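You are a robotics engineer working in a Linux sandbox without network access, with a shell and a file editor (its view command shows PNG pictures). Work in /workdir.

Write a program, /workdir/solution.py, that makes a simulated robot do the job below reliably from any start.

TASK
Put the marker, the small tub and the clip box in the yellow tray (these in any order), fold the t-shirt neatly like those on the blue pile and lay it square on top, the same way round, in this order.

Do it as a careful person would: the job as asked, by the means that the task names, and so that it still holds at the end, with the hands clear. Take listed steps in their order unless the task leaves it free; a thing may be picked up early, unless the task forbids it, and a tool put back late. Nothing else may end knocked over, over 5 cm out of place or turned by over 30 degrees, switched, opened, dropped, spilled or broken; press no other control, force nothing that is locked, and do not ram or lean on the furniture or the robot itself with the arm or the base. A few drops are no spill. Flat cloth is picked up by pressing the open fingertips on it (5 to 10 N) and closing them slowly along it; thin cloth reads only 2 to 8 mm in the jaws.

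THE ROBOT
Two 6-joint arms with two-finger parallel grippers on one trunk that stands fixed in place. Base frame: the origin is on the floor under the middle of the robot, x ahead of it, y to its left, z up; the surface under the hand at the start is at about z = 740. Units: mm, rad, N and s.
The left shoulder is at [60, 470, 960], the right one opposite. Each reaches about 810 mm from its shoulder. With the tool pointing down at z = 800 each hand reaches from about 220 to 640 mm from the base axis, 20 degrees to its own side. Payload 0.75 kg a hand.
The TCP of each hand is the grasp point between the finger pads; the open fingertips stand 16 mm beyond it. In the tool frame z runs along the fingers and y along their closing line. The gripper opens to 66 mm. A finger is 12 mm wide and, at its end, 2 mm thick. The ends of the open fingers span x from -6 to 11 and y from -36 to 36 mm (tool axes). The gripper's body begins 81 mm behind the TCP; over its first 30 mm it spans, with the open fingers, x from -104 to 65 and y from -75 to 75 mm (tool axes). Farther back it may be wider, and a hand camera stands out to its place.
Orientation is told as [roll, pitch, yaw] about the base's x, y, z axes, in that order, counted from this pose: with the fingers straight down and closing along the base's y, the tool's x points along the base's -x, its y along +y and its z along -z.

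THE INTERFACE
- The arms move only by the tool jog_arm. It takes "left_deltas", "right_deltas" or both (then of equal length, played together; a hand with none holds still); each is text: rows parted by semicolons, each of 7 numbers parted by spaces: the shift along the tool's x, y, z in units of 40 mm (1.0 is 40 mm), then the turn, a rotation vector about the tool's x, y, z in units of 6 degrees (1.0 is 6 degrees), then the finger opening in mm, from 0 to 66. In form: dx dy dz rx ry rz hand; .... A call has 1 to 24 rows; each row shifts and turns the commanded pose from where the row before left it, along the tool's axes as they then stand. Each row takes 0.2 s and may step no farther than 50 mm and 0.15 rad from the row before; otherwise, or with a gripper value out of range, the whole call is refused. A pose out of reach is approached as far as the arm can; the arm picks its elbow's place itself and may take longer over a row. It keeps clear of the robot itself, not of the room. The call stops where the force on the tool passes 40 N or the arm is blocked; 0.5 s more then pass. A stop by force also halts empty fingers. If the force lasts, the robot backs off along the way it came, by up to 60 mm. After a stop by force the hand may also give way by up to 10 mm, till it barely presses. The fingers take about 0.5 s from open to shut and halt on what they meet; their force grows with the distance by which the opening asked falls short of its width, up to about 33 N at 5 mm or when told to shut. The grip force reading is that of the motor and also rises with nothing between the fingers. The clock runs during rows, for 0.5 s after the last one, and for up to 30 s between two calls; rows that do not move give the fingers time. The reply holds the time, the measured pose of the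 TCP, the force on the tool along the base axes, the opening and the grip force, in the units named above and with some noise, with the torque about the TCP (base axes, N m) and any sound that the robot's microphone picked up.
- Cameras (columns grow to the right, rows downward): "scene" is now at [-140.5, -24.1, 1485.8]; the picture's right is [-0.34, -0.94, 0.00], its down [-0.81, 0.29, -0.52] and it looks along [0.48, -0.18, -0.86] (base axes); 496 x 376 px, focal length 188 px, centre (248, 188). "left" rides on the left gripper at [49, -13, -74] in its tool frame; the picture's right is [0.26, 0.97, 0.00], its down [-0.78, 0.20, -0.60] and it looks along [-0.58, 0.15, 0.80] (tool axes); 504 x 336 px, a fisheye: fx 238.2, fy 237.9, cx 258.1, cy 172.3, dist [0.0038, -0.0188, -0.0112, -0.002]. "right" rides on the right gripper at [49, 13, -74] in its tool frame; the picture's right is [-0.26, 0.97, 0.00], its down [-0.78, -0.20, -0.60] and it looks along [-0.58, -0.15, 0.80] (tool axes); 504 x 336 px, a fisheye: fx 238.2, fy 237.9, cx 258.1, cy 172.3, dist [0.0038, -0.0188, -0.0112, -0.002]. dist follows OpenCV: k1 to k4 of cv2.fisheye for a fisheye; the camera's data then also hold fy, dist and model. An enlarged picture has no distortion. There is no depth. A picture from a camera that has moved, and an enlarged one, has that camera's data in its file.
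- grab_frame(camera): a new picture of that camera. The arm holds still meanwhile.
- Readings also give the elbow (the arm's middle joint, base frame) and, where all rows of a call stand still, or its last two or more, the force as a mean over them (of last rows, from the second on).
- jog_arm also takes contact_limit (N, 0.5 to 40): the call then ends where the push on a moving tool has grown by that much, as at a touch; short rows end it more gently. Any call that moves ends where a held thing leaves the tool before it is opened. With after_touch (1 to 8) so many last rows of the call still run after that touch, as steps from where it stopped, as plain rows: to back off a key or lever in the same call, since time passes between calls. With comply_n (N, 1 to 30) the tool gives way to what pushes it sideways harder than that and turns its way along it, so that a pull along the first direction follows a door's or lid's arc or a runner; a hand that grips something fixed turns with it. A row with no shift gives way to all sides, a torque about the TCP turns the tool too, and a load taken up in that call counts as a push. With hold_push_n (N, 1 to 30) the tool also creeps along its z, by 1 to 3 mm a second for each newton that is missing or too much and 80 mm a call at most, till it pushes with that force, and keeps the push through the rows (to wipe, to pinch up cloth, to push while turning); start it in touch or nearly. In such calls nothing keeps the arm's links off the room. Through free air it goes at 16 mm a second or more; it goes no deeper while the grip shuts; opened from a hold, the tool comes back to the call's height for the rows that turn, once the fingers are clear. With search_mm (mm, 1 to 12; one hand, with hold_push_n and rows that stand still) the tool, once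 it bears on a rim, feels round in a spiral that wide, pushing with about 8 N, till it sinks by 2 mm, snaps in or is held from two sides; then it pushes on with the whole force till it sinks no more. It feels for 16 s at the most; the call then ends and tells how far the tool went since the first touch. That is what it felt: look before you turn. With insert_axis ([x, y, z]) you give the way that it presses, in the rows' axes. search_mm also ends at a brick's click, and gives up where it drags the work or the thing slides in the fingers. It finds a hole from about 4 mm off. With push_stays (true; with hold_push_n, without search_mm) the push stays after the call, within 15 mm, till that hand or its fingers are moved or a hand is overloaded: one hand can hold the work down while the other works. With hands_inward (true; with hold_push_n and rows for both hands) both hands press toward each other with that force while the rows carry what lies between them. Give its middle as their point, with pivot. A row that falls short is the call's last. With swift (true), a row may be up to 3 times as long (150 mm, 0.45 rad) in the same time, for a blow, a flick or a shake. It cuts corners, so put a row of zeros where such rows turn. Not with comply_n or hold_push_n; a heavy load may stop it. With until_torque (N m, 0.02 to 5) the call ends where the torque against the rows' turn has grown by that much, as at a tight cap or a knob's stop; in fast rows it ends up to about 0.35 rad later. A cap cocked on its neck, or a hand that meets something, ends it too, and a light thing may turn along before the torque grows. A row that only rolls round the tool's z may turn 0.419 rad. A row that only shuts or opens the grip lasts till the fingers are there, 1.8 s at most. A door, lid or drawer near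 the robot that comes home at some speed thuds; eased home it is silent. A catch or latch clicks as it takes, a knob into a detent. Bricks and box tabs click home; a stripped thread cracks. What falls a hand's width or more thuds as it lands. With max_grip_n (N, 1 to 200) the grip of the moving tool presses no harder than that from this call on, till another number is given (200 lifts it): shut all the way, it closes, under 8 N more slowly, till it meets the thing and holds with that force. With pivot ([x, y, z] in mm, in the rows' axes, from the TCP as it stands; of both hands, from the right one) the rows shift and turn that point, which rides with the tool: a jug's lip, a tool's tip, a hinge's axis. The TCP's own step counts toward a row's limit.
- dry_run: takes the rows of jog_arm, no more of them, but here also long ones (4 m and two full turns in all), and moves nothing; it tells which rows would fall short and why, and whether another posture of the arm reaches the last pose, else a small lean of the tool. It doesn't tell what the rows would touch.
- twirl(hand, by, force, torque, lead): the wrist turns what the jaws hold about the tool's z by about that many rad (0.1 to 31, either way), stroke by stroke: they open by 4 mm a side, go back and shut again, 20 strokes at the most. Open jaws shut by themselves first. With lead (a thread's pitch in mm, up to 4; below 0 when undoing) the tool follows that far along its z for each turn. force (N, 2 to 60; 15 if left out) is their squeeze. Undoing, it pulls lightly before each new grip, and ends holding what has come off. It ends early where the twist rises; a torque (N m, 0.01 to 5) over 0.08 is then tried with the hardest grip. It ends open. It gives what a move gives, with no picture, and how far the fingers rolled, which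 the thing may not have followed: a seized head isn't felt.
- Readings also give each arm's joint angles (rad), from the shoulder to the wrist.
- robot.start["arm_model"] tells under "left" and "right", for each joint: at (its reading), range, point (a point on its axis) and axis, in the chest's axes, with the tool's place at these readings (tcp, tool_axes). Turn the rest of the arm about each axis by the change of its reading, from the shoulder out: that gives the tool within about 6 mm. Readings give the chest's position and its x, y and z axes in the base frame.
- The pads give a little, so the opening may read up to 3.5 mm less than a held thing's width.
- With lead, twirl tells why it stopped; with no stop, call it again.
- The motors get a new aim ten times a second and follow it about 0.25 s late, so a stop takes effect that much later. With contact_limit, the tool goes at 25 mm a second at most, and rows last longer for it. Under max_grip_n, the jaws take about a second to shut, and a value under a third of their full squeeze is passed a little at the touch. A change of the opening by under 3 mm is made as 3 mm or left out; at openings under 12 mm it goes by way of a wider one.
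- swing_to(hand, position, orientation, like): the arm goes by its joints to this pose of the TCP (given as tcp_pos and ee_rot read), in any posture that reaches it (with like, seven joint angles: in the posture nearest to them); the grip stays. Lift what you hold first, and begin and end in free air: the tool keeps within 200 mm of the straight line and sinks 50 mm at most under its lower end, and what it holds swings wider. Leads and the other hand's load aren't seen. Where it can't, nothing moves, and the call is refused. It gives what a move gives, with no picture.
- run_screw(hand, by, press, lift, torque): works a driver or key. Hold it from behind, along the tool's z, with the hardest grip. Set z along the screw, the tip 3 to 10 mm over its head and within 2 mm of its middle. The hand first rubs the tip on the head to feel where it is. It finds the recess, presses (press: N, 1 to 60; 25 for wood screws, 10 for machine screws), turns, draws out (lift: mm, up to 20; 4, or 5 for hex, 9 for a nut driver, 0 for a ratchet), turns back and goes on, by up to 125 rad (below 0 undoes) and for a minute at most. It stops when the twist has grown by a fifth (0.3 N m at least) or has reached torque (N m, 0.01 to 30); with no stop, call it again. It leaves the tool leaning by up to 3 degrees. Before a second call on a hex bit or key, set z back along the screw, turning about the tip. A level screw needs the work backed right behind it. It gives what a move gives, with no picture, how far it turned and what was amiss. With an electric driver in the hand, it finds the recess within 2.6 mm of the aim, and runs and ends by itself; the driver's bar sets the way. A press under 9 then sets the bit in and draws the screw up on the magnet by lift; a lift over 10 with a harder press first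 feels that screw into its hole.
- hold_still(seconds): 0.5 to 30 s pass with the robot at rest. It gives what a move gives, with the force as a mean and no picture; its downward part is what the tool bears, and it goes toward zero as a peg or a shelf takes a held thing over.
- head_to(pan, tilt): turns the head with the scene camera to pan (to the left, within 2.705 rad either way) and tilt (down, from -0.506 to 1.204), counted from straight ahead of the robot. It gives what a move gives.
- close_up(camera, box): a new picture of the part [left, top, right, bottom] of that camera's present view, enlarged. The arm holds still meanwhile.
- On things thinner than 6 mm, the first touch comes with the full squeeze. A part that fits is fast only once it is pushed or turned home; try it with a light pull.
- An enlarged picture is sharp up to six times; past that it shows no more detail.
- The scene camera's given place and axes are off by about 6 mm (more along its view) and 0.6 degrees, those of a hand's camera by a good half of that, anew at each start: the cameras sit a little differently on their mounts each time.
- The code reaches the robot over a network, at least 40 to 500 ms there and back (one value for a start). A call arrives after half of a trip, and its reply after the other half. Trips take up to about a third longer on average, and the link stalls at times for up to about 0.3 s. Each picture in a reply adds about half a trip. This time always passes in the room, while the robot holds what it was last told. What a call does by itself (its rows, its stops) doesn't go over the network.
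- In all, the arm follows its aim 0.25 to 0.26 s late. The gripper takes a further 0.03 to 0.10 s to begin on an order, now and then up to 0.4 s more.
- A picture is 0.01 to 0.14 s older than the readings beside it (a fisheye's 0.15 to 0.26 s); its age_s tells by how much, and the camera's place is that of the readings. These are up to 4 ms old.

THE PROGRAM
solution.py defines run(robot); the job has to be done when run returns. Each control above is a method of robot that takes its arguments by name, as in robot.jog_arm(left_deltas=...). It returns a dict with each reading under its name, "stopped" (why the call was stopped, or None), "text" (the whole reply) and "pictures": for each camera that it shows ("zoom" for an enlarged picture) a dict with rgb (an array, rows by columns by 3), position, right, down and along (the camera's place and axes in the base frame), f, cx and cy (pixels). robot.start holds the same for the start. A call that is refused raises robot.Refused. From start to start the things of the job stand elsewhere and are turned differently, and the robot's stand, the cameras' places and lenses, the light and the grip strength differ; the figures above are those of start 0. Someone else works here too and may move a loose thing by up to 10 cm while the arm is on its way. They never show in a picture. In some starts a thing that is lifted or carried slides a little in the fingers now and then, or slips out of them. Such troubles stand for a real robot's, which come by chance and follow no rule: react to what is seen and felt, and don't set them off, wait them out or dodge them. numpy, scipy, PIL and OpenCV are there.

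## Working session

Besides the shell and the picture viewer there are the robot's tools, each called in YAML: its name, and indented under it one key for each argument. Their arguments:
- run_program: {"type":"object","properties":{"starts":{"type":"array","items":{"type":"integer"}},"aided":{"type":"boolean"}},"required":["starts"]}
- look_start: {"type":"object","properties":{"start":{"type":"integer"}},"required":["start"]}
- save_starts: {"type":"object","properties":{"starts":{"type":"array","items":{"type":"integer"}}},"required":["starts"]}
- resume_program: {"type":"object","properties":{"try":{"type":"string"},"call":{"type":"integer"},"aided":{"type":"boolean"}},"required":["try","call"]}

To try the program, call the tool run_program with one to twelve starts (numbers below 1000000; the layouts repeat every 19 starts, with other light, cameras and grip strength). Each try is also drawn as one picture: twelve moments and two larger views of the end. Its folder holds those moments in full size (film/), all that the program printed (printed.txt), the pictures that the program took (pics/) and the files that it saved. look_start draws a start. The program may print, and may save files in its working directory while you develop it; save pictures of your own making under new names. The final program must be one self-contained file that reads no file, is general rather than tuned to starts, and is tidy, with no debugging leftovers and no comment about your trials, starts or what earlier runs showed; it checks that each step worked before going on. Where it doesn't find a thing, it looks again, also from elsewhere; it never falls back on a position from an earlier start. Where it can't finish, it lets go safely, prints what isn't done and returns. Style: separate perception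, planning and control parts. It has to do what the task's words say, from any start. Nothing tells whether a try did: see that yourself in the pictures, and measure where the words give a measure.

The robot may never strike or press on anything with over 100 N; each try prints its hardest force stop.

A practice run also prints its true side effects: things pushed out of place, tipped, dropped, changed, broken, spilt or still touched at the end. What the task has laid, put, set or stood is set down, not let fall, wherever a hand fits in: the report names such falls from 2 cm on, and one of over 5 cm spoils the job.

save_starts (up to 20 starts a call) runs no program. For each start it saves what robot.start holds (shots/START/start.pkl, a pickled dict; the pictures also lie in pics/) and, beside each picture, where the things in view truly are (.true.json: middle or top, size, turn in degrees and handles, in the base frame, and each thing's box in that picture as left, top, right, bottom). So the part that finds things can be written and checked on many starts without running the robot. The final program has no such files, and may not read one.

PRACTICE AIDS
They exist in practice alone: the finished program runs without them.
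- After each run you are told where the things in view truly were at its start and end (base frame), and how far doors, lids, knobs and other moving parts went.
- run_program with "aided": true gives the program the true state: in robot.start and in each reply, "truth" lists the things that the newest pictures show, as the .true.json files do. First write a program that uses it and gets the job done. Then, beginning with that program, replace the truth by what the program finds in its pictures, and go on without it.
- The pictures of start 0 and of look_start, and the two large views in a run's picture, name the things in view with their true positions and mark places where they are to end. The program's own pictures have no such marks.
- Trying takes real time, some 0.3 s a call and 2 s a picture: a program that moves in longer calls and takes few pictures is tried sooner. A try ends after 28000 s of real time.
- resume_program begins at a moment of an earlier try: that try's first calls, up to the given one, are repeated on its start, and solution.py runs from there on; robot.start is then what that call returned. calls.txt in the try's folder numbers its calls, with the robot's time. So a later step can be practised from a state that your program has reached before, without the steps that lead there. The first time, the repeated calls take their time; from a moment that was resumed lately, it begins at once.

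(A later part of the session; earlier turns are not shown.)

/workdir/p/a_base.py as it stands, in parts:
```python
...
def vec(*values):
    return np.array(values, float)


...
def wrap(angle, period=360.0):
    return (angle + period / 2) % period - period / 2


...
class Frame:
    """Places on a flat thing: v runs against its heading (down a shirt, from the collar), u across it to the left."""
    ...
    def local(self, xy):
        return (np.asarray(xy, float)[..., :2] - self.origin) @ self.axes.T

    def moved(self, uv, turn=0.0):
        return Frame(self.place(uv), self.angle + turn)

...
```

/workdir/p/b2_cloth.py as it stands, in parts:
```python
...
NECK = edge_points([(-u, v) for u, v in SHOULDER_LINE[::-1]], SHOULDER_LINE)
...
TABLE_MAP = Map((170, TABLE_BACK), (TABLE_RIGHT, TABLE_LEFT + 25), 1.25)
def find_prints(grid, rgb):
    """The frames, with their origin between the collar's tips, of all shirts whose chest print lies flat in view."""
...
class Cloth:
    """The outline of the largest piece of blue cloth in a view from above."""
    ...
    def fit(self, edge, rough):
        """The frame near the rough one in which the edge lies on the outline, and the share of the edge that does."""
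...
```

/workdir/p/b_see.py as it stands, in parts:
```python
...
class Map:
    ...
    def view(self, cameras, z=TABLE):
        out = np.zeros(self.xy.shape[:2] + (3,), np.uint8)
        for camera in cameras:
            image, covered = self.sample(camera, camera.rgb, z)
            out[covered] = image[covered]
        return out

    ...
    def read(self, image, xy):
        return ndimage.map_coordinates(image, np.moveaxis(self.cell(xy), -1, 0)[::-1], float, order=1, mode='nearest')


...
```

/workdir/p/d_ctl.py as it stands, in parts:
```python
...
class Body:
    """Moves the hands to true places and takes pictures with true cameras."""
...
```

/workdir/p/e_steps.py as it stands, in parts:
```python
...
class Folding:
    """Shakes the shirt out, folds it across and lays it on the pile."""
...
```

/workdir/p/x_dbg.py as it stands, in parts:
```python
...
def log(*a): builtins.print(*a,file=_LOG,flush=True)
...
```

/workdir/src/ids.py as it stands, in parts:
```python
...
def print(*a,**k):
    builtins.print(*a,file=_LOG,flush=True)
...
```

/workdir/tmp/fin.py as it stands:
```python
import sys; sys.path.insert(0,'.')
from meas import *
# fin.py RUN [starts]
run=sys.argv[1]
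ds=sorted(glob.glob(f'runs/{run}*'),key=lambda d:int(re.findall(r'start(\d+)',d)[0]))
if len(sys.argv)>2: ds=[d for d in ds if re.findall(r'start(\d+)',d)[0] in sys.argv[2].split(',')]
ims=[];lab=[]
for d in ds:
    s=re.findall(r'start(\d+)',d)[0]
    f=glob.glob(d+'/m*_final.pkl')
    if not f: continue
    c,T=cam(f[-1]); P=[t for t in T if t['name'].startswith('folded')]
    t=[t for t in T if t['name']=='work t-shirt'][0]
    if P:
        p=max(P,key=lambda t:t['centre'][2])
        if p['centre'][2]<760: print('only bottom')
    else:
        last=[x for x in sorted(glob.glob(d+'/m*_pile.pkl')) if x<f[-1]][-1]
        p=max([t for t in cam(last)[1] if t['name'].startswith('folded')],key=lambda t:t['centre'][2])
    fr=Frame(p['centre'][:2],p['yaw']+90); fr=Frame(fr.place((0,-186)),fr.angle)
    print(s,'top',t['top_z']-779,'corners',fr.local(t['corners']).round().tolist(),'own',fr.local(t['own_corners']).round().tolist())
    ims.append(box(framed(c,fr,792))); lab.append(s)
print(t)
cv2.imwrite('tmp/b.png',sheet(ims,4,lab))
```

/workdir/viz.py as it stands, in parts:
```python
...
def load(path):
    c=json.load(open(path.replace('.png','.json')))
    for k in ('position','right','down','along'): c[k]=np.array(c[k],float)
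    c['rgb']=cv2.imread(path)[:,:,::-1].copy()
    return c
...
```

run_program:
  starts: [19,20,21,22,23,24,25,26,27,28,29,30]
  aided: true

```text
start 19: the program ran to its end; ended at 309 s after 229 calls; force stops 0; side effects: none; picture: runs/024_start19/film.png
truly, at the start (base frame, mm): marker middle [644.0, 165.0, 750.0], turned -50.0 degrees; yellow tray top [347.0, 167.0, 744.0], turned -89.0 degrees; small tub middle [491.0, 227.0, 763.0], turned -79.0 degrees; clip box middle [515.0, 84.0, 754.0], turned -105.0 degrees; work t-shirt middle [543.0, -171.0, 757.0], its own corners (two of the hem, then the upper outer ends) [[769.0, -450.0, 742.0], [291.0, -436.0, 742.0], [457.0, 14.0, 743.0], [637.0, -1.0, 741.0]], the middle of its top edge [566.0, -48.0, 776.0], 49% lying open; yellow tray middle [347.0, 167.0, 755.0], turned -89.0 degrees
truly, at the end (base frame, mm): marker middle [383.0, 172.0, 754.0], turned -91.0 degrees; yellow tray top [344.0, 167.0, 744.0], turned -90.0 degrees; small tub middle [316.0, 218.0, 767.0], turned -92.0 degrees; clip box middle [321.0, 129.0, 758.0], turned -89.0 degrees; work t-shirt middle [499.0, -754.0, 790.0], its own corners (two of the hem, then the upper outer ends) [[628.0, -627.0, 791.0], [638.0, -770.0, 780.0], [541.0, -688.0, 785.0], [571.0, -777.0, 788.0]], the middle of its top edge [678.0, -744.0, 781.0], 29% lying open; yellow tray middle [344.0, 167.0, 755.0], turned -90.0 degrees; folded blue t-shirt middle [509.0, -754.0, 769.0], turned -86.0 degrees; folded blue t-shirt middle [525.0, -749.0, 749.0], turned -89.0 degrees

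start 20: the program ran to its end; ended at 216 s after 155 calls; force stops 0; side effects: work tee on the floor; picture: runs/024_start20/film.png
truly, at the start (base frame, mm): marker middle [595.0, 175.0, 750.0], turned -111.0 degrees; yellow tray top [355.0, 155.0, 744.0], turned -85.0 degrees; small tub middle [504.0, 221.0, 763.0], turned -73.0 degrees; clip box middle [508.0, 70.0, 754.0], turned -90.0 degrees; work t-shirt middle [543.0, -171.0, 757.0], its own corners (two of the hem, then the upper outer ends) [[769.0, -449.0, 742.0], [292.0, -436.0, 742.0], [457.0, 14.0, 743.0], [637.0, 0.0, 741.0]], the middle of its top edge [566.0, -48.0, 776.0], 49% lying open; yellow tray middle [355.0, 155.0, 755.0], turned -85.0 degrees
truly, at the end (base frame, mm): marker middle [383.0, 157.0, 754.0], turned -85.0 degrees; yellow tray top [346.0, 156.0, 744.0], turned -85.0 degrees; small tub middle [318.0, 204.0, 767.0], turned -85.0 degrees; clip box middle [326.0, 107.0, 758.0], turned -84.0 degrees; work t-shirt middle [185.0, 338.0, 30.0], its own corners (two of the hem, then the upper outer ends) [[235.0, 312.0, 2.0], [196.0, 236.0, 7.0], [58.0, 330.0, 39.0], [286.0, 424.0, 13.0]], the middle of its top edge [183.0, 491.0, 14.0], 19% lying open; yellow tray middle [346.0, 156.0, 755.0], turned -85.0 degrees; folded blue t-shirt middle [565.0, -749.0, 769.0], turned -84.0 degrees; folded blue t-shirt middle [579.0, -737.0, 749.0], turned -87.0 degrees
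Not done: the t-shirt is not folded neatly on the pile (the t-shirt is not to be seen).

start 21: the program ran to its end; ended at 324 s after 252 calls; force stops 0; side effects: none; picture: runs/024_start21/film.png
truly, at the start (base frame, mm): marker middle [660.0, 171.0, 750.0], turned -77.0 degrees; yellow tray top [356.0, 161.0, 744.0], turned -94.0 degrees; small tub middle [513.0, 242.0, 763.0], turned -73.0 degrees; clip box middle [518.0, 136.0, 754.0], turned -93.0 degrees; work t-shirt middle [543.0, -171.0, 757.0], its own corners (two of the hem, then the upper outer ends) [[769.0, -449.0, 742.0], [292.0, -436.0, 742.0], [457.0, 14.0, 743.0], [637.0, 0.0, 741.0]], the middle of its top edge [566.0, -48.0, 776.0], 49% lying open; yellow tray middle [356.0, 161.0, 755.0], turned -94.0 degrees
truly, at the end (base frame, mm): marker middle [398.0, 164.0, 754.0], turned -97.0 degrees; yellow tray top [358.0, 161.0, 744.0], turned -94.0 degrees; small tub middle [337.0, 217.0, 767.0], turned -90.0 degrees; clip box middle [331.0, 120.0, 758.0], turned -94.0 degrees; work t-shirt middle [530.0, -741.0, 790.0], its own corners (two of the hem, then the upper outer ends) [[669.0, -618.0, 781.0], [633.0, -725.0, 781.0], [558.0, -676.0, 783.0], [614.0, -740.0, 787.0]], the middle of its top edge [714.0, -723.0, 781.0], 30% lying open; folded blue t-shirt middle [552.0, -738.0, 769.0], turned -82.0 degrees; yellow tray middle [358.0, 161.0, 755.0], turned -94.0 degrees; folded blue t-shirt middle [572.0, -730.0, 749.0], turned -87.0 degrees

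start 22: the program ran to its end; ended at 420 s after 311 calls; force stops 2, the hardest at 44 N; side effects: none; picture: runs/024_start22/film.png
truly, at the start (base frame, mm): marker middle [569.0, 117.0, 750.0], turned -92.0 degrees; yellow tray top [346.0, 233.0, 744.0], turned -90.0 degrees; small tub middle [494.0, 239.0, 763.0], turned -80.0 degrees; clip box middle [497.0, 126.0, 754.0], turned -131.0 degrees; work t-shirt middle [543.0, -171.0, 757.0], its own corners (two of the hem, then the upper outer ends) [[769.0, -449.0, 742.0], [292.0, -436.0, 742.0], [457.0, 14.0, 743.0], [637.0, 0.0, 741.0]], the middle of its top edge [566.0, -48.0, 776.0], 49% lying open; yellow tray middle [346.0, 233.0, 755.0], turned -90.0 degrees
truly, at the end (base frame, mm): marker middle [813.0, 504.0, 754.0], turned -1.0 degrees; small tub middle [757.0, 433.0, 767.0], turned 3.0 degrees; clip box middle [851.0, 439.0, 758.0], turned 3.0 degrees; work t-shirt middle [557.0, -732.0, 792.0], its own corners (two of the hem, then the upper outer ends) [[636.0, -658.0, 784.0], [636.0, -726.0, 787.0], [607.0, -668.0, 780.0], [626.0, -750.0, 788.0]], the middle of its top edge [757.0, -683.0, 781.0], 31% lying open; folded blue t-shirt middle [599.0, -709.0, 769.0], turned -78.0 degrees; folded blue t-shirt middle [611.0, -690.0, 749.0], turned -81.0 degrees
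Not done: the filled tray is not where it stood (the tray does not go to its place).

start 23: the program ran to its end; ended at 398 s after 271 calls; force stops 0; side effects: none; picture: runs/024_start23/film.png
truly, at the start (base frame, mm): marker middle [609.0, 145.0, 750.0], turned -73.0 degrees; yellow tray top [362.0, 210.0, 744.0], turned -90.0 degrees; small tub middle [504.0, 238.0, 763.0], turned -73.0 degrees; clip box middle [497.0, 127.0, 754.0], turned -101.0 degrees; work t-shirt middle [543.0, -171.0, 757.0], its own corners (two of the hem, then the upper outer ends) [[769.0, -449.0, 742.0], [292.0, -436.0, 742.0], [457.0, 14.0, 743.0], [637.0, 0.0, 741.0]], the middle of its top edge [566.0, -48.0, 776.0], 49% lying open; yellow tray middle [362.0, 210.0, 755.0], turned -90.0 degrees
truly, at the end (base frame, mm): marker middle [399.0, 213.0, 754.0], turned -91.0 degrees; yellow tray top [359.0, 212.0, 744.0], turned -89.0 degrees; small tub middle [349.0, 248.0, 767.0], turned -81.0 degrees; clip box middle [338.0, 165.0, 758.0], turned -89.0 degrees; work t-shirt middle [527.0, -732.0, 790.0], its own corners (two of the hem, then the upper outer ends) [[660.0, -644.0, 781.0], [647.0, -732.0, 781.0], [578.0, -669.0, 783.0], [598.0, -730.0, 787.0]], the middle of its top edge [716.0, -736.0, 781.0], 29% lying open; yellow tray middle [359.0, 212.0, 755.0], turned -89.0 degrees; folded blue t-shirt middle [549.0, -737.0, 769.0], turned -88.0 degrees; folded blue t-shirt middle [567.0, -731.0, 749.0], turned -93.0 degrees
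Not done: the t-shirt is not folded neatly on the pile (the t-shirt does not lie square on the pile).
Not done: the pile is not where it stood (the pile is not to be seen).

start 24: the program ran to its end; ended at 359 s after 291 calls; force stops 0; side effects: none; picture: runs/024_start24/film.png
truly, at the start (base frame, mm): marker middle [654.0, 100.0, 750.0], turned -79.0 degrees; yellow tray top [372.0, 147.0, 744.0], turned -89.0 degrees; small tub middle [512.0, 208.0, 763.0], turned -58.0 degrees; clip box middle [518.0, 118.0, 754.0], turned -90.0 degrees; work t-shirt middle [543.0, -171.0, 757.0], its own corners (two of the hem, then the upper outer ends) [[769.0, -450.0, 742.0], [291.0, -436.0, 742.0], [457.0, 14.0, 743.0], [637.0, -1.0, 741.0]], the middle of its top edge [566.0, -48.0, 776.0], 49% lying open; yellow tray middle [372.0, 147.0, 755.0], turned -89.0 degrees
truly, at the end (base frame, mm): marker middle [408.0, 153.0, 754.0], turned -92.0 degrees; yellow tray top [369.0, 146.0, 744.0], turned -90.0 degrees; small tub middle [330.0, 208.0, 767.0], turned -80.0 degrees; clip box middle [347.0, 111.0, 758.0], turned -90.0 degrees; work t-shirt middle [522.0, -690.0, 789.0], its own corners (two of the hem, then the upper outer ends) [[684.0, -584.0, 786.0], [637.0, -707.0, 781.0], [561.0, -641.0, 785.0], [624.0, -679.0, 780.0]], the middle of its top edge [700.0, -718.0, 781.0], 30% lying open; folded blue t-shirt middle [531.0, -705.0, 769.0], turned -98.0 degrees; folded blue t-shirt middle [551.0, -704.0, 749.0], turned -99.0 degrees; yellow tray middle [369.0, 146.0, 755.0], turned -90.0 degrees

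start 25: the program ran to its end; ended at 286 s after 231 calls; force stops 0; side effects: work tee on the floor; picture: runs/024_start25/film.png
truly, at the start (base frame, mm): marker middle [624.0, 193.0, 750.0], turned -71.0 degrees; yellow tray top [365.0, 190.0, 744.0], turned -90.0 degrees; small tub middle [505.0, 253.0, 763.0], turned -78.0 degrees; clip box middle [510.0, 139.0, 754.0], turned -102.0 degrees; work t-shirt middle [543.0, -171.0, 757.0], its own corners (two of the hem, then the upper outer ends) [[769.0, -449.0, 742.0], [292.0, -436.0, 742.0], [457.0, 14.0, 743.0], [637.0, 0.0, 741.0]], the middle of its top edge [566.0, -48.0, 776.0], 49% lying open; yellow tray middle [365.0, 190.0, 755.0], turned -90.0 degrees
truly, at the end (base frame, mm): marker middle [407.0, 190.0, 754.0], turned -90.0 degrees; yellow tray top [369.0, 190.0, 744.0], turned -90.0 degrees; small tub middle [340.0, 245.0, 767.0], turned -90.0 degrees; clip box middle [344.0, 143.0, 758.0], turned -88.0 degrees; work t-shirt middle [203.0, -61.0, 51.0], its own corners (two of the hem, then the upper outer ends) [[163.0, -231.0, 27.0], [350.0, -123.0, 2.0], [317.0, -10.0, 1.0], [-19.0, -169.0, 47.0]], the middle of its top edge [255.0, -212.0, 9.0], 25% lying open; yellow tray middle [369.0, 190.0, 755.0], turned -90.0 degrees; folded blue t-shirt middle [594.0, -757.0, 769.0], turned -74.0 degrees
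Not done: the t-shirt is not folded neatly on the pile (the t-shirt is not folded across).

start 26: the program ran to its end; ended at 300 s after 230 calls; force stops 0; side effects: none; picture: runs/024_start26/film.png
truly, at the start (base frame, mm): marker middle [575.0, 169.0, 750.0], turned -88.0 degrees; yellow tray top [344.0, 221.0, 744.0], turned -91.0 degrees; small tub middle [502.0, 232.0, 763.0], turned -48.0 degrees; clip box middle [497.0, 105.0, 754.0], turned -74.0 degrees; work t-shirt middle [543.0, -171.0, 757.0], its own corners (two of the hem, then the upper outer ends) [[769.0, -450.0, 742.0], [291.0, -436.0, 742.0], [457.0, 14.0, 743.0], [637.0, -1.0, 741.0]], the middle of its top edge [566.0, -48.0, 776.0], 49% lying open; yellow tray middle [344.0, 221.0, 755.0], turned -91.0 degrees
truly, at the end (base frame, mm): marker middle [391.0, 217.0, 754.0], turned -91.0 degrees; yellow tray top [345.0, 221.0, 744.0], turned -92.0 degrees; small tub middle [320.0, 271.0, 767.0], turned -56.0 degrees; clip box middle [321.0, 175.0, 758.0], turned -92.0 degrees; work t-shirt middle [521.0, -757.0, 789.0], its own corners (two of the hem, then the upper outer ends) [[683.0, -632.0, 775.0], [641.0, -793.0, 781.0], [564.0, -713.0, 780.0], [615.0, -751.0, 780.0]], the middle of its top edge [703.0, -775.0, 781.0], 31% lying open; yellow tray middle [345.0, 221.0, 755.0], turned -92.0 degrees; folded blue t-shirt middle [534.0, -762.0, 769.0], turned -95.0 degrees; folded blue t-shirt middle [551.0, -764.0, 749.0], turned -99.0 degrees

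start 27: the program ran to its end; ended at 357 s after 267 calls; force stops 0; side effects: none; picture: runs/024_start27/film.png
truly, at the start (base frame, mm): marker middle [607.0, 118.0, 750.0], turned -75.0 degrees; yellow tray top [351.0, 147.0, 744.0], turned -90.0 degrees; small tub middle [510.0, 242.0, 763.0], turned -72.0 degrees; clip box middle [497.0, 83.0, 754.0], turned -129.0 degrees; work t-shirt middle [543.0, -171.0, 757.0], its own corners (two of the hem, then the upper outer ends) [[769.0, -450.0, 742.0], [291.0, -436.0, 742.0], [457.0, 14.0, 743.0], [637.0, -1.0, 741.0]], the middle of its top edge [566.0, -48.0, 776.0], 49% lying open; yellow tray middle [351.0, 147.0, 755.0], turned -90.0 degrees
truly, at the end (base frame, mm): marker middle [382.0, 151.0, 754.0], turned -92.0 degrees; yellow tray top [346.0, 149.0, 744.0], turned -91.0 degrees; small tub middle [310.0, 206.0, 767.0], turned -89.0 degrees; clip box middle [321.0, 106.0, 758.0], turned -91.0 degrees; work t-shirt middle [587.0, -738.0, 789.0], its own corners (two of the hem, then the upper outer ends) [[743.0, -687.0, 781.0], [707.0, -769.0, 781.0], [642.0, -691.0, 782.0], [629.0, -779.0, 795.0]], the middle of its top edge [772.0, -764.0, 781.0], 30% lying open; yellow tray middle [346.0, 149.0, 755.0], turned -91.0 degrees; folded blue t-shirt middle [611.0, -743.0, 769.0], turned -99.0 degrees; folded blue t-shirt middle [628.0, -740.0, 749.0], turned -103.0 degrees

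start 28: the program ran to its end; ended at 102 s after 106 calls; force stops 0; side effects: none; picture: runs/024_start28/film.png
truly, at the start (base frame, mm): marker middle [611.0, 139.0, 750.0], turned -60.0 degrees; yellow tray top [363.0, 180.0, 744.0], turned -95.0 degrees; small tub middle [508.0, 205.0, 763.0], turned -96.0 degrees; clip box middle [516.0, 125.0, 754.0], turned -87.0 degrees; work t-shirt middle [543.0, -171.0, 757.0], its own corners (two of the hem, then the upper outer ends) [[769.0, -449.0, 742.0], [292.0, -436.0, 742.0], [457.0, 14.0, 743.0], [637.0, 0.0, 741.0]], the middle of its top edge [566.0, -48.0, 776.0], 49% lying open; yellow tray middle [363.0, 180.0, 755.0], turned -95.0 degrees
truly, at the end (base frame, mm): marker middle [404.0, 182.0, 754.0], turned -95.0 degrees; yellow tray top [363.0, 180.0, 744.0], turned -95.0 degrees; small tub middle [341.0, 237.0, 767.0], turned -105.0 degrees; clip box middle [337.0, 137.0, 758.0], turned -95.0 degrees; work t-shirt middle [543.0, -171.0, 757.0], its own corners (two of the hem, then the upper outer ends) [[769.0, -449.0, 742.0], [292.0, -436.0, 742.0], [457.0, 14.0, 743.0], [637.0, 0.0, 741.0]], the middle of its top edge [566.0, -48.0, 776.0], 49% lying open; folded blue t-shirt middle [528.0, -719.0, 769.0], turned -107.0 degrees; folded blue t-shirt middle [542.0, -710.0, 749.0], turned -110.0 degrees; yellow tray middle [363.0, 180.0, 755.0], turned -95.0 degrees
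Not done: the t-shirt is not folded neatly on the pile (the pile is not to be seen).

start 29: the program ran to its end; ended at 337 s after 266 calls; force stops 0; side effects: tee pile was pushed out of place; picture: runs/024_start29/film.png
truly, at the start (base frame, mm): marker middle [663.0, 112.0, 750.0], turned -53.0 degrees; yellow tray top [344.0, 156.0, 744.0], turned -89.0 degrees; small tub middle [493.0, 211.0, 763.0], turned -82.0 degrees; clip box middle [498.0, 63.0, 754.0], turned -114.0 degrees; work t-shirt middle [543.0, -171.0, 757.0], its own corners (two of the hem, then the upper outer ends) [[769.0, -450.0, 742.0], [291.0, -436.0, 742.0], [457.0, 14.0, 743.0], [637.0, -1.0, 741.0]], the middle of its top edge [566.0, -48.0, 776.0], 49% lying open; yellow tray middle [344.0, 156.0, 755.0], turned -89.0 degrees
truly, at the end (base frame, mm): marker middle [378.0, 163.0, 754.0], turned -92.0 degrees; yellow tray top [343.0, 158.0, 744.0], turned -89.0 degrees; small tub middle [316.0, 206.0, 767.0], turned -97.0 degrees; clip box middle [323.0, 111.0, 758.0], turned -88.0 degrees; work t-shirt middle [625.0, -759.0, 790.0], its own corners (two of the hem, then the upper outer ends) [[790.0, -693.0, 791.0], [738.0, -798.0, 781.0], [684.0, -716.0, 782.0], [697.0, -788.0, 790.0]], the middle of its top edge [807.0, -785.0, 781.0], 30% lying open; yellow tray middle [343.0, 158.0, 755.0], turned -89.0 degrees
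Not done: the pile is not where it stood (the pile is not back in its place).

start 30: the program ran to its end; ended at 363 s after 268 calls; force stops 0; side effects: none; picture: runs/024_start30/film.png
truly, at the start (base frame, mm): marker middle [648.0, 130.0, 750.0], turned -104.0 degrees; yellow tray top [355.0, 179.0, 744.0], turned -95.0 degrees; small tub middle [510.0, 251.0, 763.0], turned -66.0 degrees; clip box middle [512.0, 145.0, 754.0], turned -102.0 degrees; work t-shirt middle [543.0, -171.0, 757.0], its own corners (two of the hem, then the upper outer ends) [[769.0, -450.0, 742.0], [291.0, -436.0, 742.0], [457.0, 14.0, 743.0], [637.0, -1.0, 741.0]], the middle of its top edge [566.0, -48.0, 776.0], 49% lying open; yellow tray middle [355.0, 179.0, 755.0], turned -95.0 degrees
truly, at the end (base frame, mm): marker middle [393.0, 177.0, 754.0], turned -95.0 degrees; yellow tray top [353.0, 179.0, 744.0], turned -95.0 degrees; small tub middle [328.0, 232.0, 767.0], turned -82.0 degrees; clip box middle [326.0, 133.0, 758.0], turned -95.0 degrees; work t-shirt middle [475.0, -412.0, 749.0], its own corners (two of the hem, then the upper outer ends) [[513.0, -554.0, 749.0], [252.0, -255.0, 742.0], [248.0, -180.0, 753.0], [483.0, -589.0, 742.0]], the middle of its top edge [315.0, -533.0, 742.0], 46% lying open; yellow tray middle [353.0, 179.0, 755.0], turned -95.0 degrees; folded blue t-shirt middle [652.0, -716.0, 769.0], turned -80.0 degrees; folded blue t-shirt middle [666.0, -709.0, 749.0], turned -80.0 degrees
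Not done: the t-shirt is not folded neatly on the pile (the t-shirt is not folded across).
```

```bash
cd /workdir; cat > tmp/sum.sh <<'E'
#!/bin/bash
for d in $(ls -d runs/$1_start* | sort -V); do echo "== $d"; grep "VARIANT\|^!!\|=> smooth\|=> see_folded\|=> pinch\|## Body.drag\|LAID\|stopped\|reach" $d/log.txt | sed "s/'insert_axis': \[[^]]*\]//; s/ a\[[^]]*\]//g; s/(the readings.*//; s/out of reach, approached as far as the arm can//" | uniq | cut -c1-${2:-200}; done
E
chmod +x tmp/sum.sh; tmp/sum.sh 024 190
```

```text
== runs/024_start19
VARIANT 4 {'high': 0, 'opening': 56}
=> pinch {left:H(415,-10;-41;[ 4. -4.]), right:H(318,-405;-22;[-9.  4.])}
=> smooth (F(415,428;95.3), hem[671. 676. 681.])
=> pinch {left:H(627,82;-5;[37. -3.]), right:H(272,55;5;[0. 0.])}
=> see_folded (F(216,206;182.8), 371.3)
## Body.drag ({right:H(470,-646;20;[0. 0.])}, {right:H(410,-21;10;[0. 0.])}, 39.0, 66.0) call 154 t 194.8 real 803
=> see_folded (F(215,208;182.4), 371.4)
=> pinch {left:H(560,84;-178;[23.  1.]), right:H(312,86;10;[20.  4.])}
LAID F(612,-201;-16.0) print in pile frame [ -0.4 -12.8] 1.3
== runs/024_start20
VARIANT 10 {'high': 0, 'opening': 64}
=> pinch {left:H(411,-12;-41;[ 4. -4.]), right:H(316,-405;-22;[-9.  4.])}
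  #127 t=179.9 r=401 n=16 {} L[398. 331. 837.] e[0. 0. 0.] F[-1. -0. -0.] w3.8 R[ 387. -192.  830.] e[0. 0. 0.] F[2. 2. 1.] w0.0 stopped in row 4 (right hand): the held thing left the tool; 
!! Folding shake_out Mishap('the t-shirt is not in both hands')
!! Folding see Failure('the t-shirt is not to be seen')
!! Folding shake_out Failure('the t-shirt is not to be seen')
== runs/024_start21
VARIANT 13 {'high': 1, 'opening': 56}
=> pinch {left:H(414,-10;-41;[ 4. -4.]), right:H(316,-404;-22;[-9.  4.])}
=> smooth (F(411,436;96.8), hem[681. 681. 681.])
=> pinch {left:H(634,86;-8;[36. -5.]), right:H(272,58;7;[0. 0.])}
=> see_folded (F(208,209;182.0), 381.5)
## Body.drag ({right:H(505,-633;20;[0. 0.])}, {right:H(410,-21;7;[0. 0.])}, 39.0, 66.0) call 178 t 209.2 real 821
=> see_folded (F(208,210;181.8), 381.5)
=> pinch {left:H(562,83;-178;[23.  1.]), right:H(324,88;10;[20.  3.])}
LAID F(608,-214;-20.8) print in pile frame [-6.7 -6.4] -3.2
== runs/024_start22
VARIANT 3 {'high': 1, 'opening': 64}
=> pinch {left:H(414,-11;-41;[ 4. -4.]), right:H(319,-400;-22;[-9.  3.])}
## Body.drag ({left:H(355,348;0;[-3. -0.]), right:H(358,-109;0;[0. 0.])}, {left:H(355,348;0;[-3. -0.]), right:H(359,-168;0;[0. 0.])}, 4, 50) call 157 t 187.2 real 473
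=> smooth (F(482,459;89.7), hem[678. 678. 678.])
  #175 t=208.1 r=557 n=2 {} L[663.  87. 765.] e[0. 0. 0.] F[-3.  3.  2.] w55.9 R[292. 106. 760.] e[0. 0. 0.] F[-0.  1.  1.] w55.6  left hand : row 1 (row 1: joint 2 at its end (1 is at the s
  #176 t=209.4 r=568 n=3 {'hold_push_n': 10, } L[662.  87. 760.] e[-0. -0. -5.] F[-1.  1.  2.] w55.9 R[291. 106. 751.] e[-0. -0. -8.] F[1. 2. 1.] w55.6  left hand : row 2 (row 2: joint 2 at 
  #177 t=210.5 r=580 n=3 {'hold_push_n': 10, } L[662.  87. 758.] e[-0. -0. -2.] F[ 2. -1.  1.] w55.9 R[292. 107. 747.] e[ 1.  1. -4.] F[1. 0. 6.] w55.9  left hand : row 2 (row 2: joint 2 at 
  #178 t=211.6 r=592 n=3 {'hold_push_n': 10, } L[661.  87. 754.] e[-1.  1. -4.] F[ 1. -2.  1.] w55.9 R[293. 107. 747.] e[ 1.  0. -0.] F[-2. -5. 10.] w55.9  left hand : row 2 (row 2: joint 2 
  #179 t=214.1 r=624 n=2 {'max_grip_n': 200, 'hold_push_n': 10, } L[659.  88. 749.] e[-2.  0. -5.] F[-0.  1.  2.] w0.0 R[293. 110. 747.] e[ 1.  3. -0.] F[-2. -4. 12.] w3.5  left hand : row 2
  #186 t=221.9 r=698 n=3 {'hold_push_n': 12, } L[665.  85. 751.] e[ 4. -2.  9.] F[ 3. -2.  2.] w62.1  left hand : row 2 (row 2: joint 2 at its end (1 is at the shoulder); short by 0.0 mm and
  #187 t=223.0 r=707 n=3 {'hold_push_n': 12, } L[664.  86. 747.] e[-1.  1. -4.] F[ 4. -2.  3.] w62.1  left hand : row 2 (row 2: joint 2 at its end (1 is at the shoulder); short by 0.0 mm and
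  #188 t=224.1 r=718 n=3 {'hold_push_n': 12, } L[664.  86. 747.] e[ 0. -0. -0.] F[ 3. -3.  7.] w62.1  left hand : row 2 (row 2: joint 2 at its end (1 is at the shoulder); short by 0.0 mm and
  #189 t=230.0 r=776 n=2 {'max_grip_n': 200, 'hold_push_n': 12, } L[666.  87. 747.] e[ 1.  1. -0.] F[ 1. -1.  7.] w4.9  left hand : row 2 (row 2: joint 2 at its end (1 is at the shoulder); s
=> pinch {left:H(661,87;-25;[ 36. -17.]), right:H(291,104;10;[23.  4.])}
=> see_folded (F(198,217;183.3), 365.0)
## Body.drag ({right:H(531,-623;20;[0. 0.])}, {right:H(410,-21;-4;[0. 0.])}, 39.0, 66.0) call 204 t 256.3 real 983
=> see_folded (F(199,222;183.2), 364.0)
=> pinch {left:H(538,103;-177;[10.  1.]), right:H(292,101;11;[18.  3.])}
LAID F(612,-220;-23.6) print in pile frame [-12.2 -12.3] -6.1
  #268 t=370.6 r=1780 n=1 {} L[694. 464. 814.] e[0. 0. 0.] F[-0.  0. -0.] w29.7  left hand : row 1 (row 1: joint 2 at its end (1 is at the shoulder); short by 8.0 mm and 0.017 rad)
  #281 t=386.2 r=1791 n=1 {} L[698. 465. 807.] e[0. 0. 0.] F[ 2.  1. -0.] w30.0  left hand : row 1 (row 1: joint 2 at its end (1 is at the shoulder); short by 12.0 mm and 0.017 rad)
  #283 t=388.9 r=1793 n=1 {'max_grip_n': 200} L[693. 465. 788.] e[0. 0. 0.] F[-9.  0.  1.] w23.0 stopped in row 1 (left hand): the force on the tool passed its limit at 44 N 
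  #297 t=404.2 r=1805 n=4 {} L[688. 466. 869.] e[0. 0. 0.] F[-1. -1. -2.] w14.0  left hand : row 4 (row 4: the arm is stretched; short by 12.0 mm and 0.017 rad)
  #306 t=415.2 r=1812 n=1 {'max_grip_n': 200} L[711. 465. 787.] e[0. 0. 0.] F[-9.  0. -1.] w25.1 stopped in row 1 (left hand): the force on the tool passed its limit at 40 N 
!! Tidying slide Failure('the tray does not go to its place')
== runs/024_start23
VARIANT 9 {'high': 1, 'opening': 56}
=> pinch {left:H(416,-11;-41;[ 5. -4.]), right:H(320,-405;-22;[-9.  3.])}
## Body.drag ({left:H(605,331;2;[0. 0.]), right:H(623,-163;2;[22.  1.])}, {left:H(605,331;2;[0. 0.]), right:H(624,-185;2;[18.  1.])}, 4, 50) call 139 t 183.2 real 459
=> smooth (F(439,435;92.3), hem[678. 676. 674.])
  #158 t=213.2 r=637 n=2 {'max_grip_n': 200, 'hold_push_n': 10, } L[641.  66. 748.] e[ 2. -1.  0.] F[-6.  5.  8.] w3.0 R[274.  83. 746.] e[1. 2. 0.] F[ 1. -1. 12.] w3.2  left hand : row 2 (r
=> pinch {left:H(634,71;-13;[37. -8.]), right:H(272,76;2;[7. 0.])}
=> see_folded (F(209,213;181.4), 378.9)
## Body.drag ({right:H(499,-639;20;[0. 0.])}, {right:H(410,-21;-3;[0. 0.])}, 39.0, 66.0) call 173 t 245.8 real 968
=> see_folded (F(209,214;180.8), 378.8)
=> pinch {left:H(558,81;-179;[22.  0.]), right:H(318,90;9;[19.  3.])}
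LAID F(600,-236;-28.4) print in pile frame [-34.2 -11.5] -10.9
!! Folding lay_on_pile Failure('the t-shirt does not lie square on the pile')
!! Pile find Failure('the pile is not to be seen')
!! Pile put_back Failure('the pile is not to be seen')
== runs/024_start24
VARIANT 4 {'high': 0, 'opening': 56}
=> pinch {left:H(418,-11;-41;[ 5. -4.]), right:H(322,-405;-22;[-8.  3.])}
=> smooth (F(393,406;98.8), hem[667. 669. 670.])
=> pinch {left:H(626,76;-6;[37. -4.]), right:H(272,34;9;[0. 0.])}
=> see_folded (F(221,201;183.9), 365.0)
## Body.drag ({right:H(531,-590;20;[0. 0.])}, {right:H(410,-21;20;[0. 0.])}, 39.0, 66.0) call 194 t 220.4 real 828
## Body.drag ({left:H(345,-38;-61;[ 0. -0.]), right:H(487,-224;30;[0. 0.])}, {left:H(343,-21;-62;[ 0. -0.]), right:H(481,-210;29;[0. 0.])}, 39.0, 20) call 206 t 237.5 real 879
=> see_folded (F(220,203;183.2), 366.1)
=> pinch {left:H(561,83;-177;[24.  1.]), right:H(308,81;11;[21.  4.])}
LAID F(620,-180;-14.5) print in pile frame [  4.3 -12.4] -0.2
== runs/024_start25
VARIANT 16 {'high': 0, 'opening': 56}
=> pinch {left:H(416,-8;-41;[ 4. -4.]), right:H(319,-402;-22;[-9.  3.])}
=> smooth (F(413,448;94.5), hem[679. 676. 673.])
=> pinch {left:H(622,91;-1;[37. -0.]), right:H(272,84;4;[12.  1.])}
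=> see_folded (F(219,226;177.9), 374.6)
## Body.drag ({right:H(528,-666;20;[0. 0.])}, {right:H(410,-21;-7;[0. 0.])}, 39.0, 66.0) call 160 t 194.8 real 776
## Body.drag ({left:H(347,-23;-60;[ 0. -0.]), right:H(471,-221;31;[0. 0.])}, {left:H(343,-21;-56;[ 0. -0.]), right:H(481,-210;35;[0. 0.])}, 39.0, 20) call 172 t 212.9 real 826
!! Folding see_folded Mishap('the t-shirt is not folded across')
!! Folding lay_on_pile Mishap('the t-shirt is not folded across')
== runs/024_start26
VARIANT 3 {'high': 1, 'opening': 64}
=> pinch {left:H(414,-12;-41;[ 5. -4.]), right:H(316,-404;-22;[-9.  4.])}
=> smooth (F(403,446;95.2), hem[676. 675. 674.])
=> pinch {left:H(616,95;5;[38.  3.]), right:H(272,80;5;[9. 1.])}
=> see_folded (F(213,209;180.8), 374.5)
## Body.drag ({right:H(498,-652;20;[0. 0.])}, {right:H(410,-21;12;[0. 0.])}, 39.0, 66.0) call 153 t 180.9 real 734
=> see_folded (F(212,211;180.3), 374.2)
=> pinch {left:H(555,74;-180;[23.  0.]), right:H(310,85;8;[20.  3.])}
LAID F(611,-199;-16.8) print in pile frame [-5.1 -3.9] -0.7
== runs/024_start27
VARIANT 11 {'high': 1, 'opening': 64}
=> pinch {left:H(415,-11;-41;[ 5. -4.]), right:H(319,-404;-22;[-9.  3.])}
## Body.drag ({left:H(604,354;6;[0. 0.]), right:H(651,-101;11;[36.  7.])}, {left:H(604,354;6;[0. 0.]), right:H(657,-160;6;[32.  3.])}, 4, 50) call 147 t 167.9 real 425
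=> smooth (F(433,447;96.1), hem[675. 672. 669.])
=> pinch {left:H(651,100;-9;[37. -6.]), right:H(281,81;6;[11.  1.])}
=> see_folded (F(208,217;183.6), 377.0)
## Body.drag ({right:H(608,-640;20;[0. 0.])}, {right:H(410,-21;17;[0. 0.])}, 39.0, 66.0) call 182 t 225.1 real 854
## Body.drag ({left:H(347,-37;-60;[ 0. -0.]), right:H(489,-223;30;[0. 0.])}, {left:H(343,-21;-62;[ 0. -0.]), right:H(481,-210;29;[0. 0.])}, 39.0, 20) call 192 t 242.7 real 897
=> see_folded (F(207,220;183.0), 377.3)
=> pinch {left:H(559,100;-177;[17.  1.]), right:H(317,99;11;[18.  3.])}
LAID F(609,-188;-15.8) print in pile frame [-2.8 -5.8] -1.0
== runs/024_start28
VARIANT 1 {'high': 1, 'opening': 56}
!! Pile find Failure('the pile is not to be seen')
== runs/024_start29
VARIANT 18 {'high': 0, 'opening': 64}
=> pinch {left:H(414,-9;-41;[ 4. -3.]), right:H(316,-402;-22;[-9.  4.])}
=> smooth (F(390,430;98.2), hem[680. 675. 670.])
=> pinch {left:H(622,87;-2;[37. -1.]), right:H(272,60;8;[0. 0.])}
=> see_folded (F(219,210;179.7), 371.2)
## Body.drag ({right:H(583,-620;20;[0. 0.])}, {right:H(410,-21;16;[0. 0.])}, 39.0, 66.0) call 155 t 185.4 real 752
## Body.drag ({left:H(354,-31;-60;[ 0. -0.]), right:H(494,-218;30;[0. 0.])}, {left:H(343,-21;-60;[ 0. -0.]), right:H(481,-210;30;[0. 0.])}, 39.0, 20) call 165 t 201.2 real 797
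=> see_folded (F(217,210;179.3), 372.9)
=> pinch {left:H(556,67;-181;[26. -0.]), right:H(310,83;7;[23.  3.])}
LAID F(623,-173;-14.1) print in pile frame [ 20.3 -12.9] 2.0
  #233 t=304.6 r=1669 n=8 {} R[ 754. -610.  775.] e[0. 0. 0.] F[-10.   4.   7.] w65.3  right hand : row 8 (row 8: joint 2 at its end (1 is at the shoulder); short by 8.0 mm and 0.017 rad)
!! Pile put_back Failure('the pile is not back in its place')
== runs/024_start30
VARIANT 12 {'high': 0, 'opening': 56}
=> pinch {left:H(415,-10;-41;[ 4. -4.]), right:H(318,-404;-22;[-9.  4.])}
## Body.drag ({left:H(630,344;-3;[ 2. -0.]), right:H(601,-137;-3;[22. -1.])}, {left:H(630,344;-3;[ 2. -0.]), right:H(599,-171;-3;[13. -1.])}, 4, 50) call 167 t 214.1 real 551
=> smooth (F(471,466;87.5), hem[682. 679. 676.])
  #183 t=233.2 r=650 n=2 {} L[634.  85. 769.] e[0. 0. 0.] F[ 2. -2.  2.] w56.0 R[270. 119. 775.] e[0. 0. 0.] F[1. 2. 1.] w56.0  right hand : row 2 (row 2: the arm would meet the robot's body
  #185 t=234.3 r=651 n=2 {} L[633.  85. 760.] e[0. 0. 0.] F[1. 0. 2.] w56.0 R[270. 118. 772.] e[0. 0. 0.] F[-0.  1.  2.] w56.0  right hand : row 1 (row 1: the arm would meet the robot's body
=> pinch {left:H(634,84;-7;[37. -5.]), right:H(272,120;13;[25.  6.])}
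=> see_folded (F(217,203;185.8), 370.5)
## Body.drag ({right:H(570,-617;20;[0. 0.])}, {right:H(410,-21;2;[0. 0.])}, 39.0, 66.0) call 211 t 283.8 real 1130
!! Folding see_folded Mishap('the t-shirt is not folded across')
!! Folding lay_on_pile Mishap('the t-shirt is not folded across')
  #249 t=341.8 r=1541 n=5 {} R[ 682. -526.  810.] e[  -8.   -3. -123.] F[ 6. -0. -0.] w66.1 stopped (right hand): the arm was blocked; the commanded pose is now the measured one
```

```bash
cd /workdir; python3 ms.py 024 top 5 tmp/a.png 20,25,30
```

```text
(no output)
```

View /workdir/tmp/a.png

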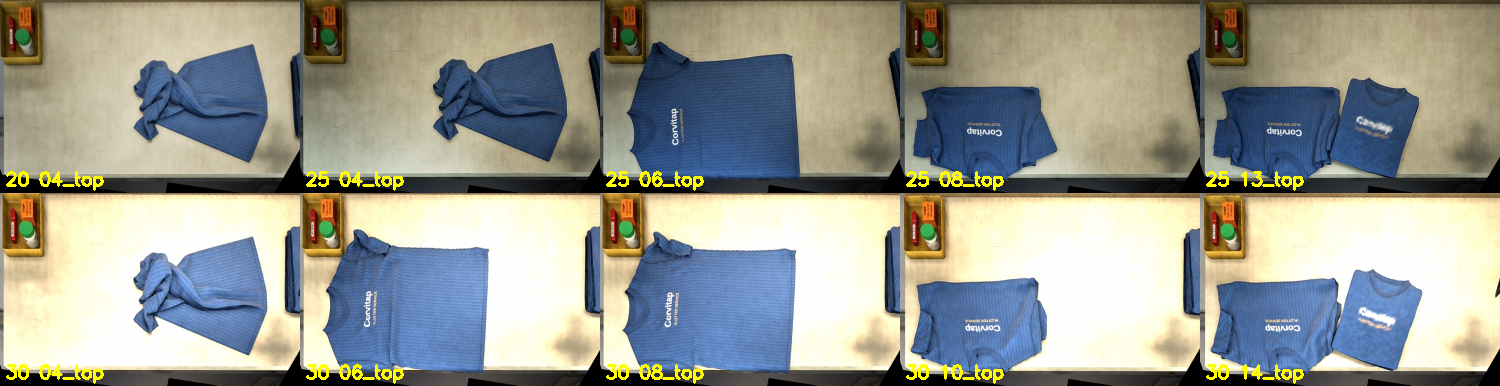

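```bash
cd /workdir; python3 tmp/fin.py 024 | cut -c1-120; cat > tmp/t_see.py <<'E'
import sys; sys.path.insert(0,'.')
from meas import *
def ascam(l):
    c=object.__new__(Camera); c.__dict__.update(l['cam']); return c
for run in sys.argv[1:]:
  for d in sorted(glob.glob(f'runs/{run}*'),key=lambda d:int(re.findall(r'start(\d+)',d)[0])):
    T=open(d+'/log.txt').read()
    calls=re.findall(r'## Folding.see \((.*?)\)',T); out=[]
    for f,a in zip(sorted(glob.glob(d+'/m*_see.pkl')),calls):
        if '180' not in a: continue
        L=pickle.load(open(f,'rb')); rgb=TABLE_MAP.view([ascam(l) for l in L],752)
        P=find_prints(TABLE_MAP,rgb); pile=[p for p in P if abs(wrap(p.angle))<60]
        ig=np.all(abs(pile[0].moved((0,186)).local(TABLE_MAP.xy))<vec(168,211),-1) if pile else False
        cl=Cloth(TABLE_MAP,rgb,ig); o=[]
        for r in P:
            if abs(wrap(r.angle-180))<35:
                sh,share=cl.fit(NECK,Frame(r.origin,180+wrap(r.angle-180))); o.append('rough(%.0f,%.0f,%.1f) fit(%.0f,%.0f,%.1f) %.2f'%(*r.origin,r.angle%360,*sh.origin,sh.angle,share))
        out.append(str(o))
    print(d[5:],*out)
E
python3 tmp/t_see.py 024 023
```

```text
19 top 43.0 corners [[-142.0, 348.0], [-136.0, 27.0], [152.0, 42.0], [138.0, 355.0]] own [[120.0, 59.0], [-22.0, 58.0], 
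21 top 46.0 corners [[-134.0, 375.0], [-133.0, 40.0], [155.0, 48.0], [143.0, 353.0]] own [[111.0, 55.0], [10.0, 104.0], 
22 top 54.0 corners [[-129.0, 392.0], [-142.0, 51.0], [132.0, 34.0], [152.0, 358.0]] own [[54.0, 137.0], [-13.0, 152.0],
23 top 58.0 corners [[-120.0, 373.0], [-133.0, 40.0], [145.0, 38.0], [147.0, 372.0]] own [[93.0, 71.0], [7.0, 89.0], [72
24 top 51.0 corners [[-127.0, 361.0], [-123.0, 25.0], [182.0, 55.0], [140.0, 357.0]] own [[145.0, 51.0], [14.0, 81.0], [
26 top 42.0 corners [[-139.0, 362.0], [-128.0, 27.0], [173.0, 57.0], [142.0, 359.0]] own [[144.0, 50.0], [-17.0, 76.0], 
27 top 42.0 corners [[-141.0, 369.0], [-134.0, 40.0], [153.0, 48.0], [145.0, 370.0]] own [[79.0, 63.0], [-8.0, 87.0], [6
29 top 43.0 corners [[-121.0, 382.0], [-137.0, 55.0], [163.0, 54.0], [150.0, 361.0]] own [[103.0, 55.0], [-10.0, 93.0], 
{'name': 'work t-shirt', 'centre': [416.0, -120.0, 791.0], 'corners': [[217.0, -208.0, 809.0], [530.0, -303.0, 781.0], [
024_start19 ['rough(222,209,182.8) fit(216,206,182.8) 1.00'] ['rough(222,209,182.9) fit(216,208,182.4) 0.90']
024_start20
024_start21 ['rough(214,210,182.0) fit(208,209,182.0) 1.00'] ['rough(215,209,182.3) fit(208,210,181.8) 0.95']
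024_start22 ['rough(195,231,180.7) fit(198,217,183.3) 0.87'] ['rough(195,231,180.8) fit(199,222,183.2) 0.77']
024_start23 ['rough(210,227,180.9) fit(209,213,181.4) 0.82'] ['rough(210,228,180.8) fit(209,214,180.8) 0.85']
024_start24 ['rough(221,206,182.3) fit(221,201,183.9) 0.97'] ['rough(221,206,182.3) fit(220,203,183.2) 0.88']
024_start25 ['rough(227,222,179.3) fit(219,226,177.9) 0.52'] ['rough(227,224,178.9) fit(218,226,177.6) 0.52']
024_start26 ['rough(220,211,180.7) fit(213,209,180.8) 1.00'] ['rough(220,213,180.3) fit(212,211,180.3) 0.93']
024_start27 ['rough(212,224,183.5) fit(208,217,183.6) 0.97'] ['rough(212,226,183.0) fit(207,220,183.0) 0.90']
024_start28
024_start29 ['rough(220,210,179.8) fit(219,210,179.7) 0.58'] ['rough(220,210,179.8) fit(217,210,179.3) 0.55']
024_start30 ['rough(218,217,182.9) fit(217,203,185.8) 0.65'] ['rough(218,217,182.9) fit(211,218,181.8) 0.48']
023_start0
023_start2 ['rough(223,212,182.1) fit(216,211,181.9) 1.00'] ['rough(224,213,182.0) fit(217,212,182.2) 0.98']
023_start3 ['rough(195,256,176.9) fit(198,258,177.0) 0.65'] ['rough(195,256,177.0) fit(198,259,176.9) 0.63']
023_start4 ['rough(219,222,180.9) fit(214,217,181.2) 1.00'] ['rough(219,223,181.0) fit(215,220,181.1) 0.95']
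023_start6 ['rough(208,251,177.7) fit(204,241,177.9) 0.92'] ['rough(207,253,177.3) fit(205,241,178.0) 0.87']
023_start7 ['rough(215,218,181.2) fit(212,209,182.1) 1.00'] ['rough(215,218,181.1) fit(212,211,181.8) 0.93']
023_start9 ['rough(214,246,178.7) fit(212,232,180.4) 0.67'] ['rough(215,246,178.8) fit(212,239,179.0) 0.62']
023_start10 ['rough(220,211,181.7) fit(215,206,182.1) 1.00'] ['rough(219,214,181.1) fit(215,209,181.5) 0.95']
023_start11 ['rough(212,233,177.9) fit(210,218,180.1) 0.73'] ['rough(212,233,177.8) fit(210,221,179.5) 0.73']
023_start12 ['rough(205,225,181.0) fit(203,217,181.7) 0.97'] ['rough(205,226,180.9) fit(204,217,182.0) 0.97']
023_start13
023_start16 ['rough(176,189,187.6) fit(194,162,186.7) 0.68'] ['rough(176,190,187.5) fit(193,198,185.3) 0.50']
```

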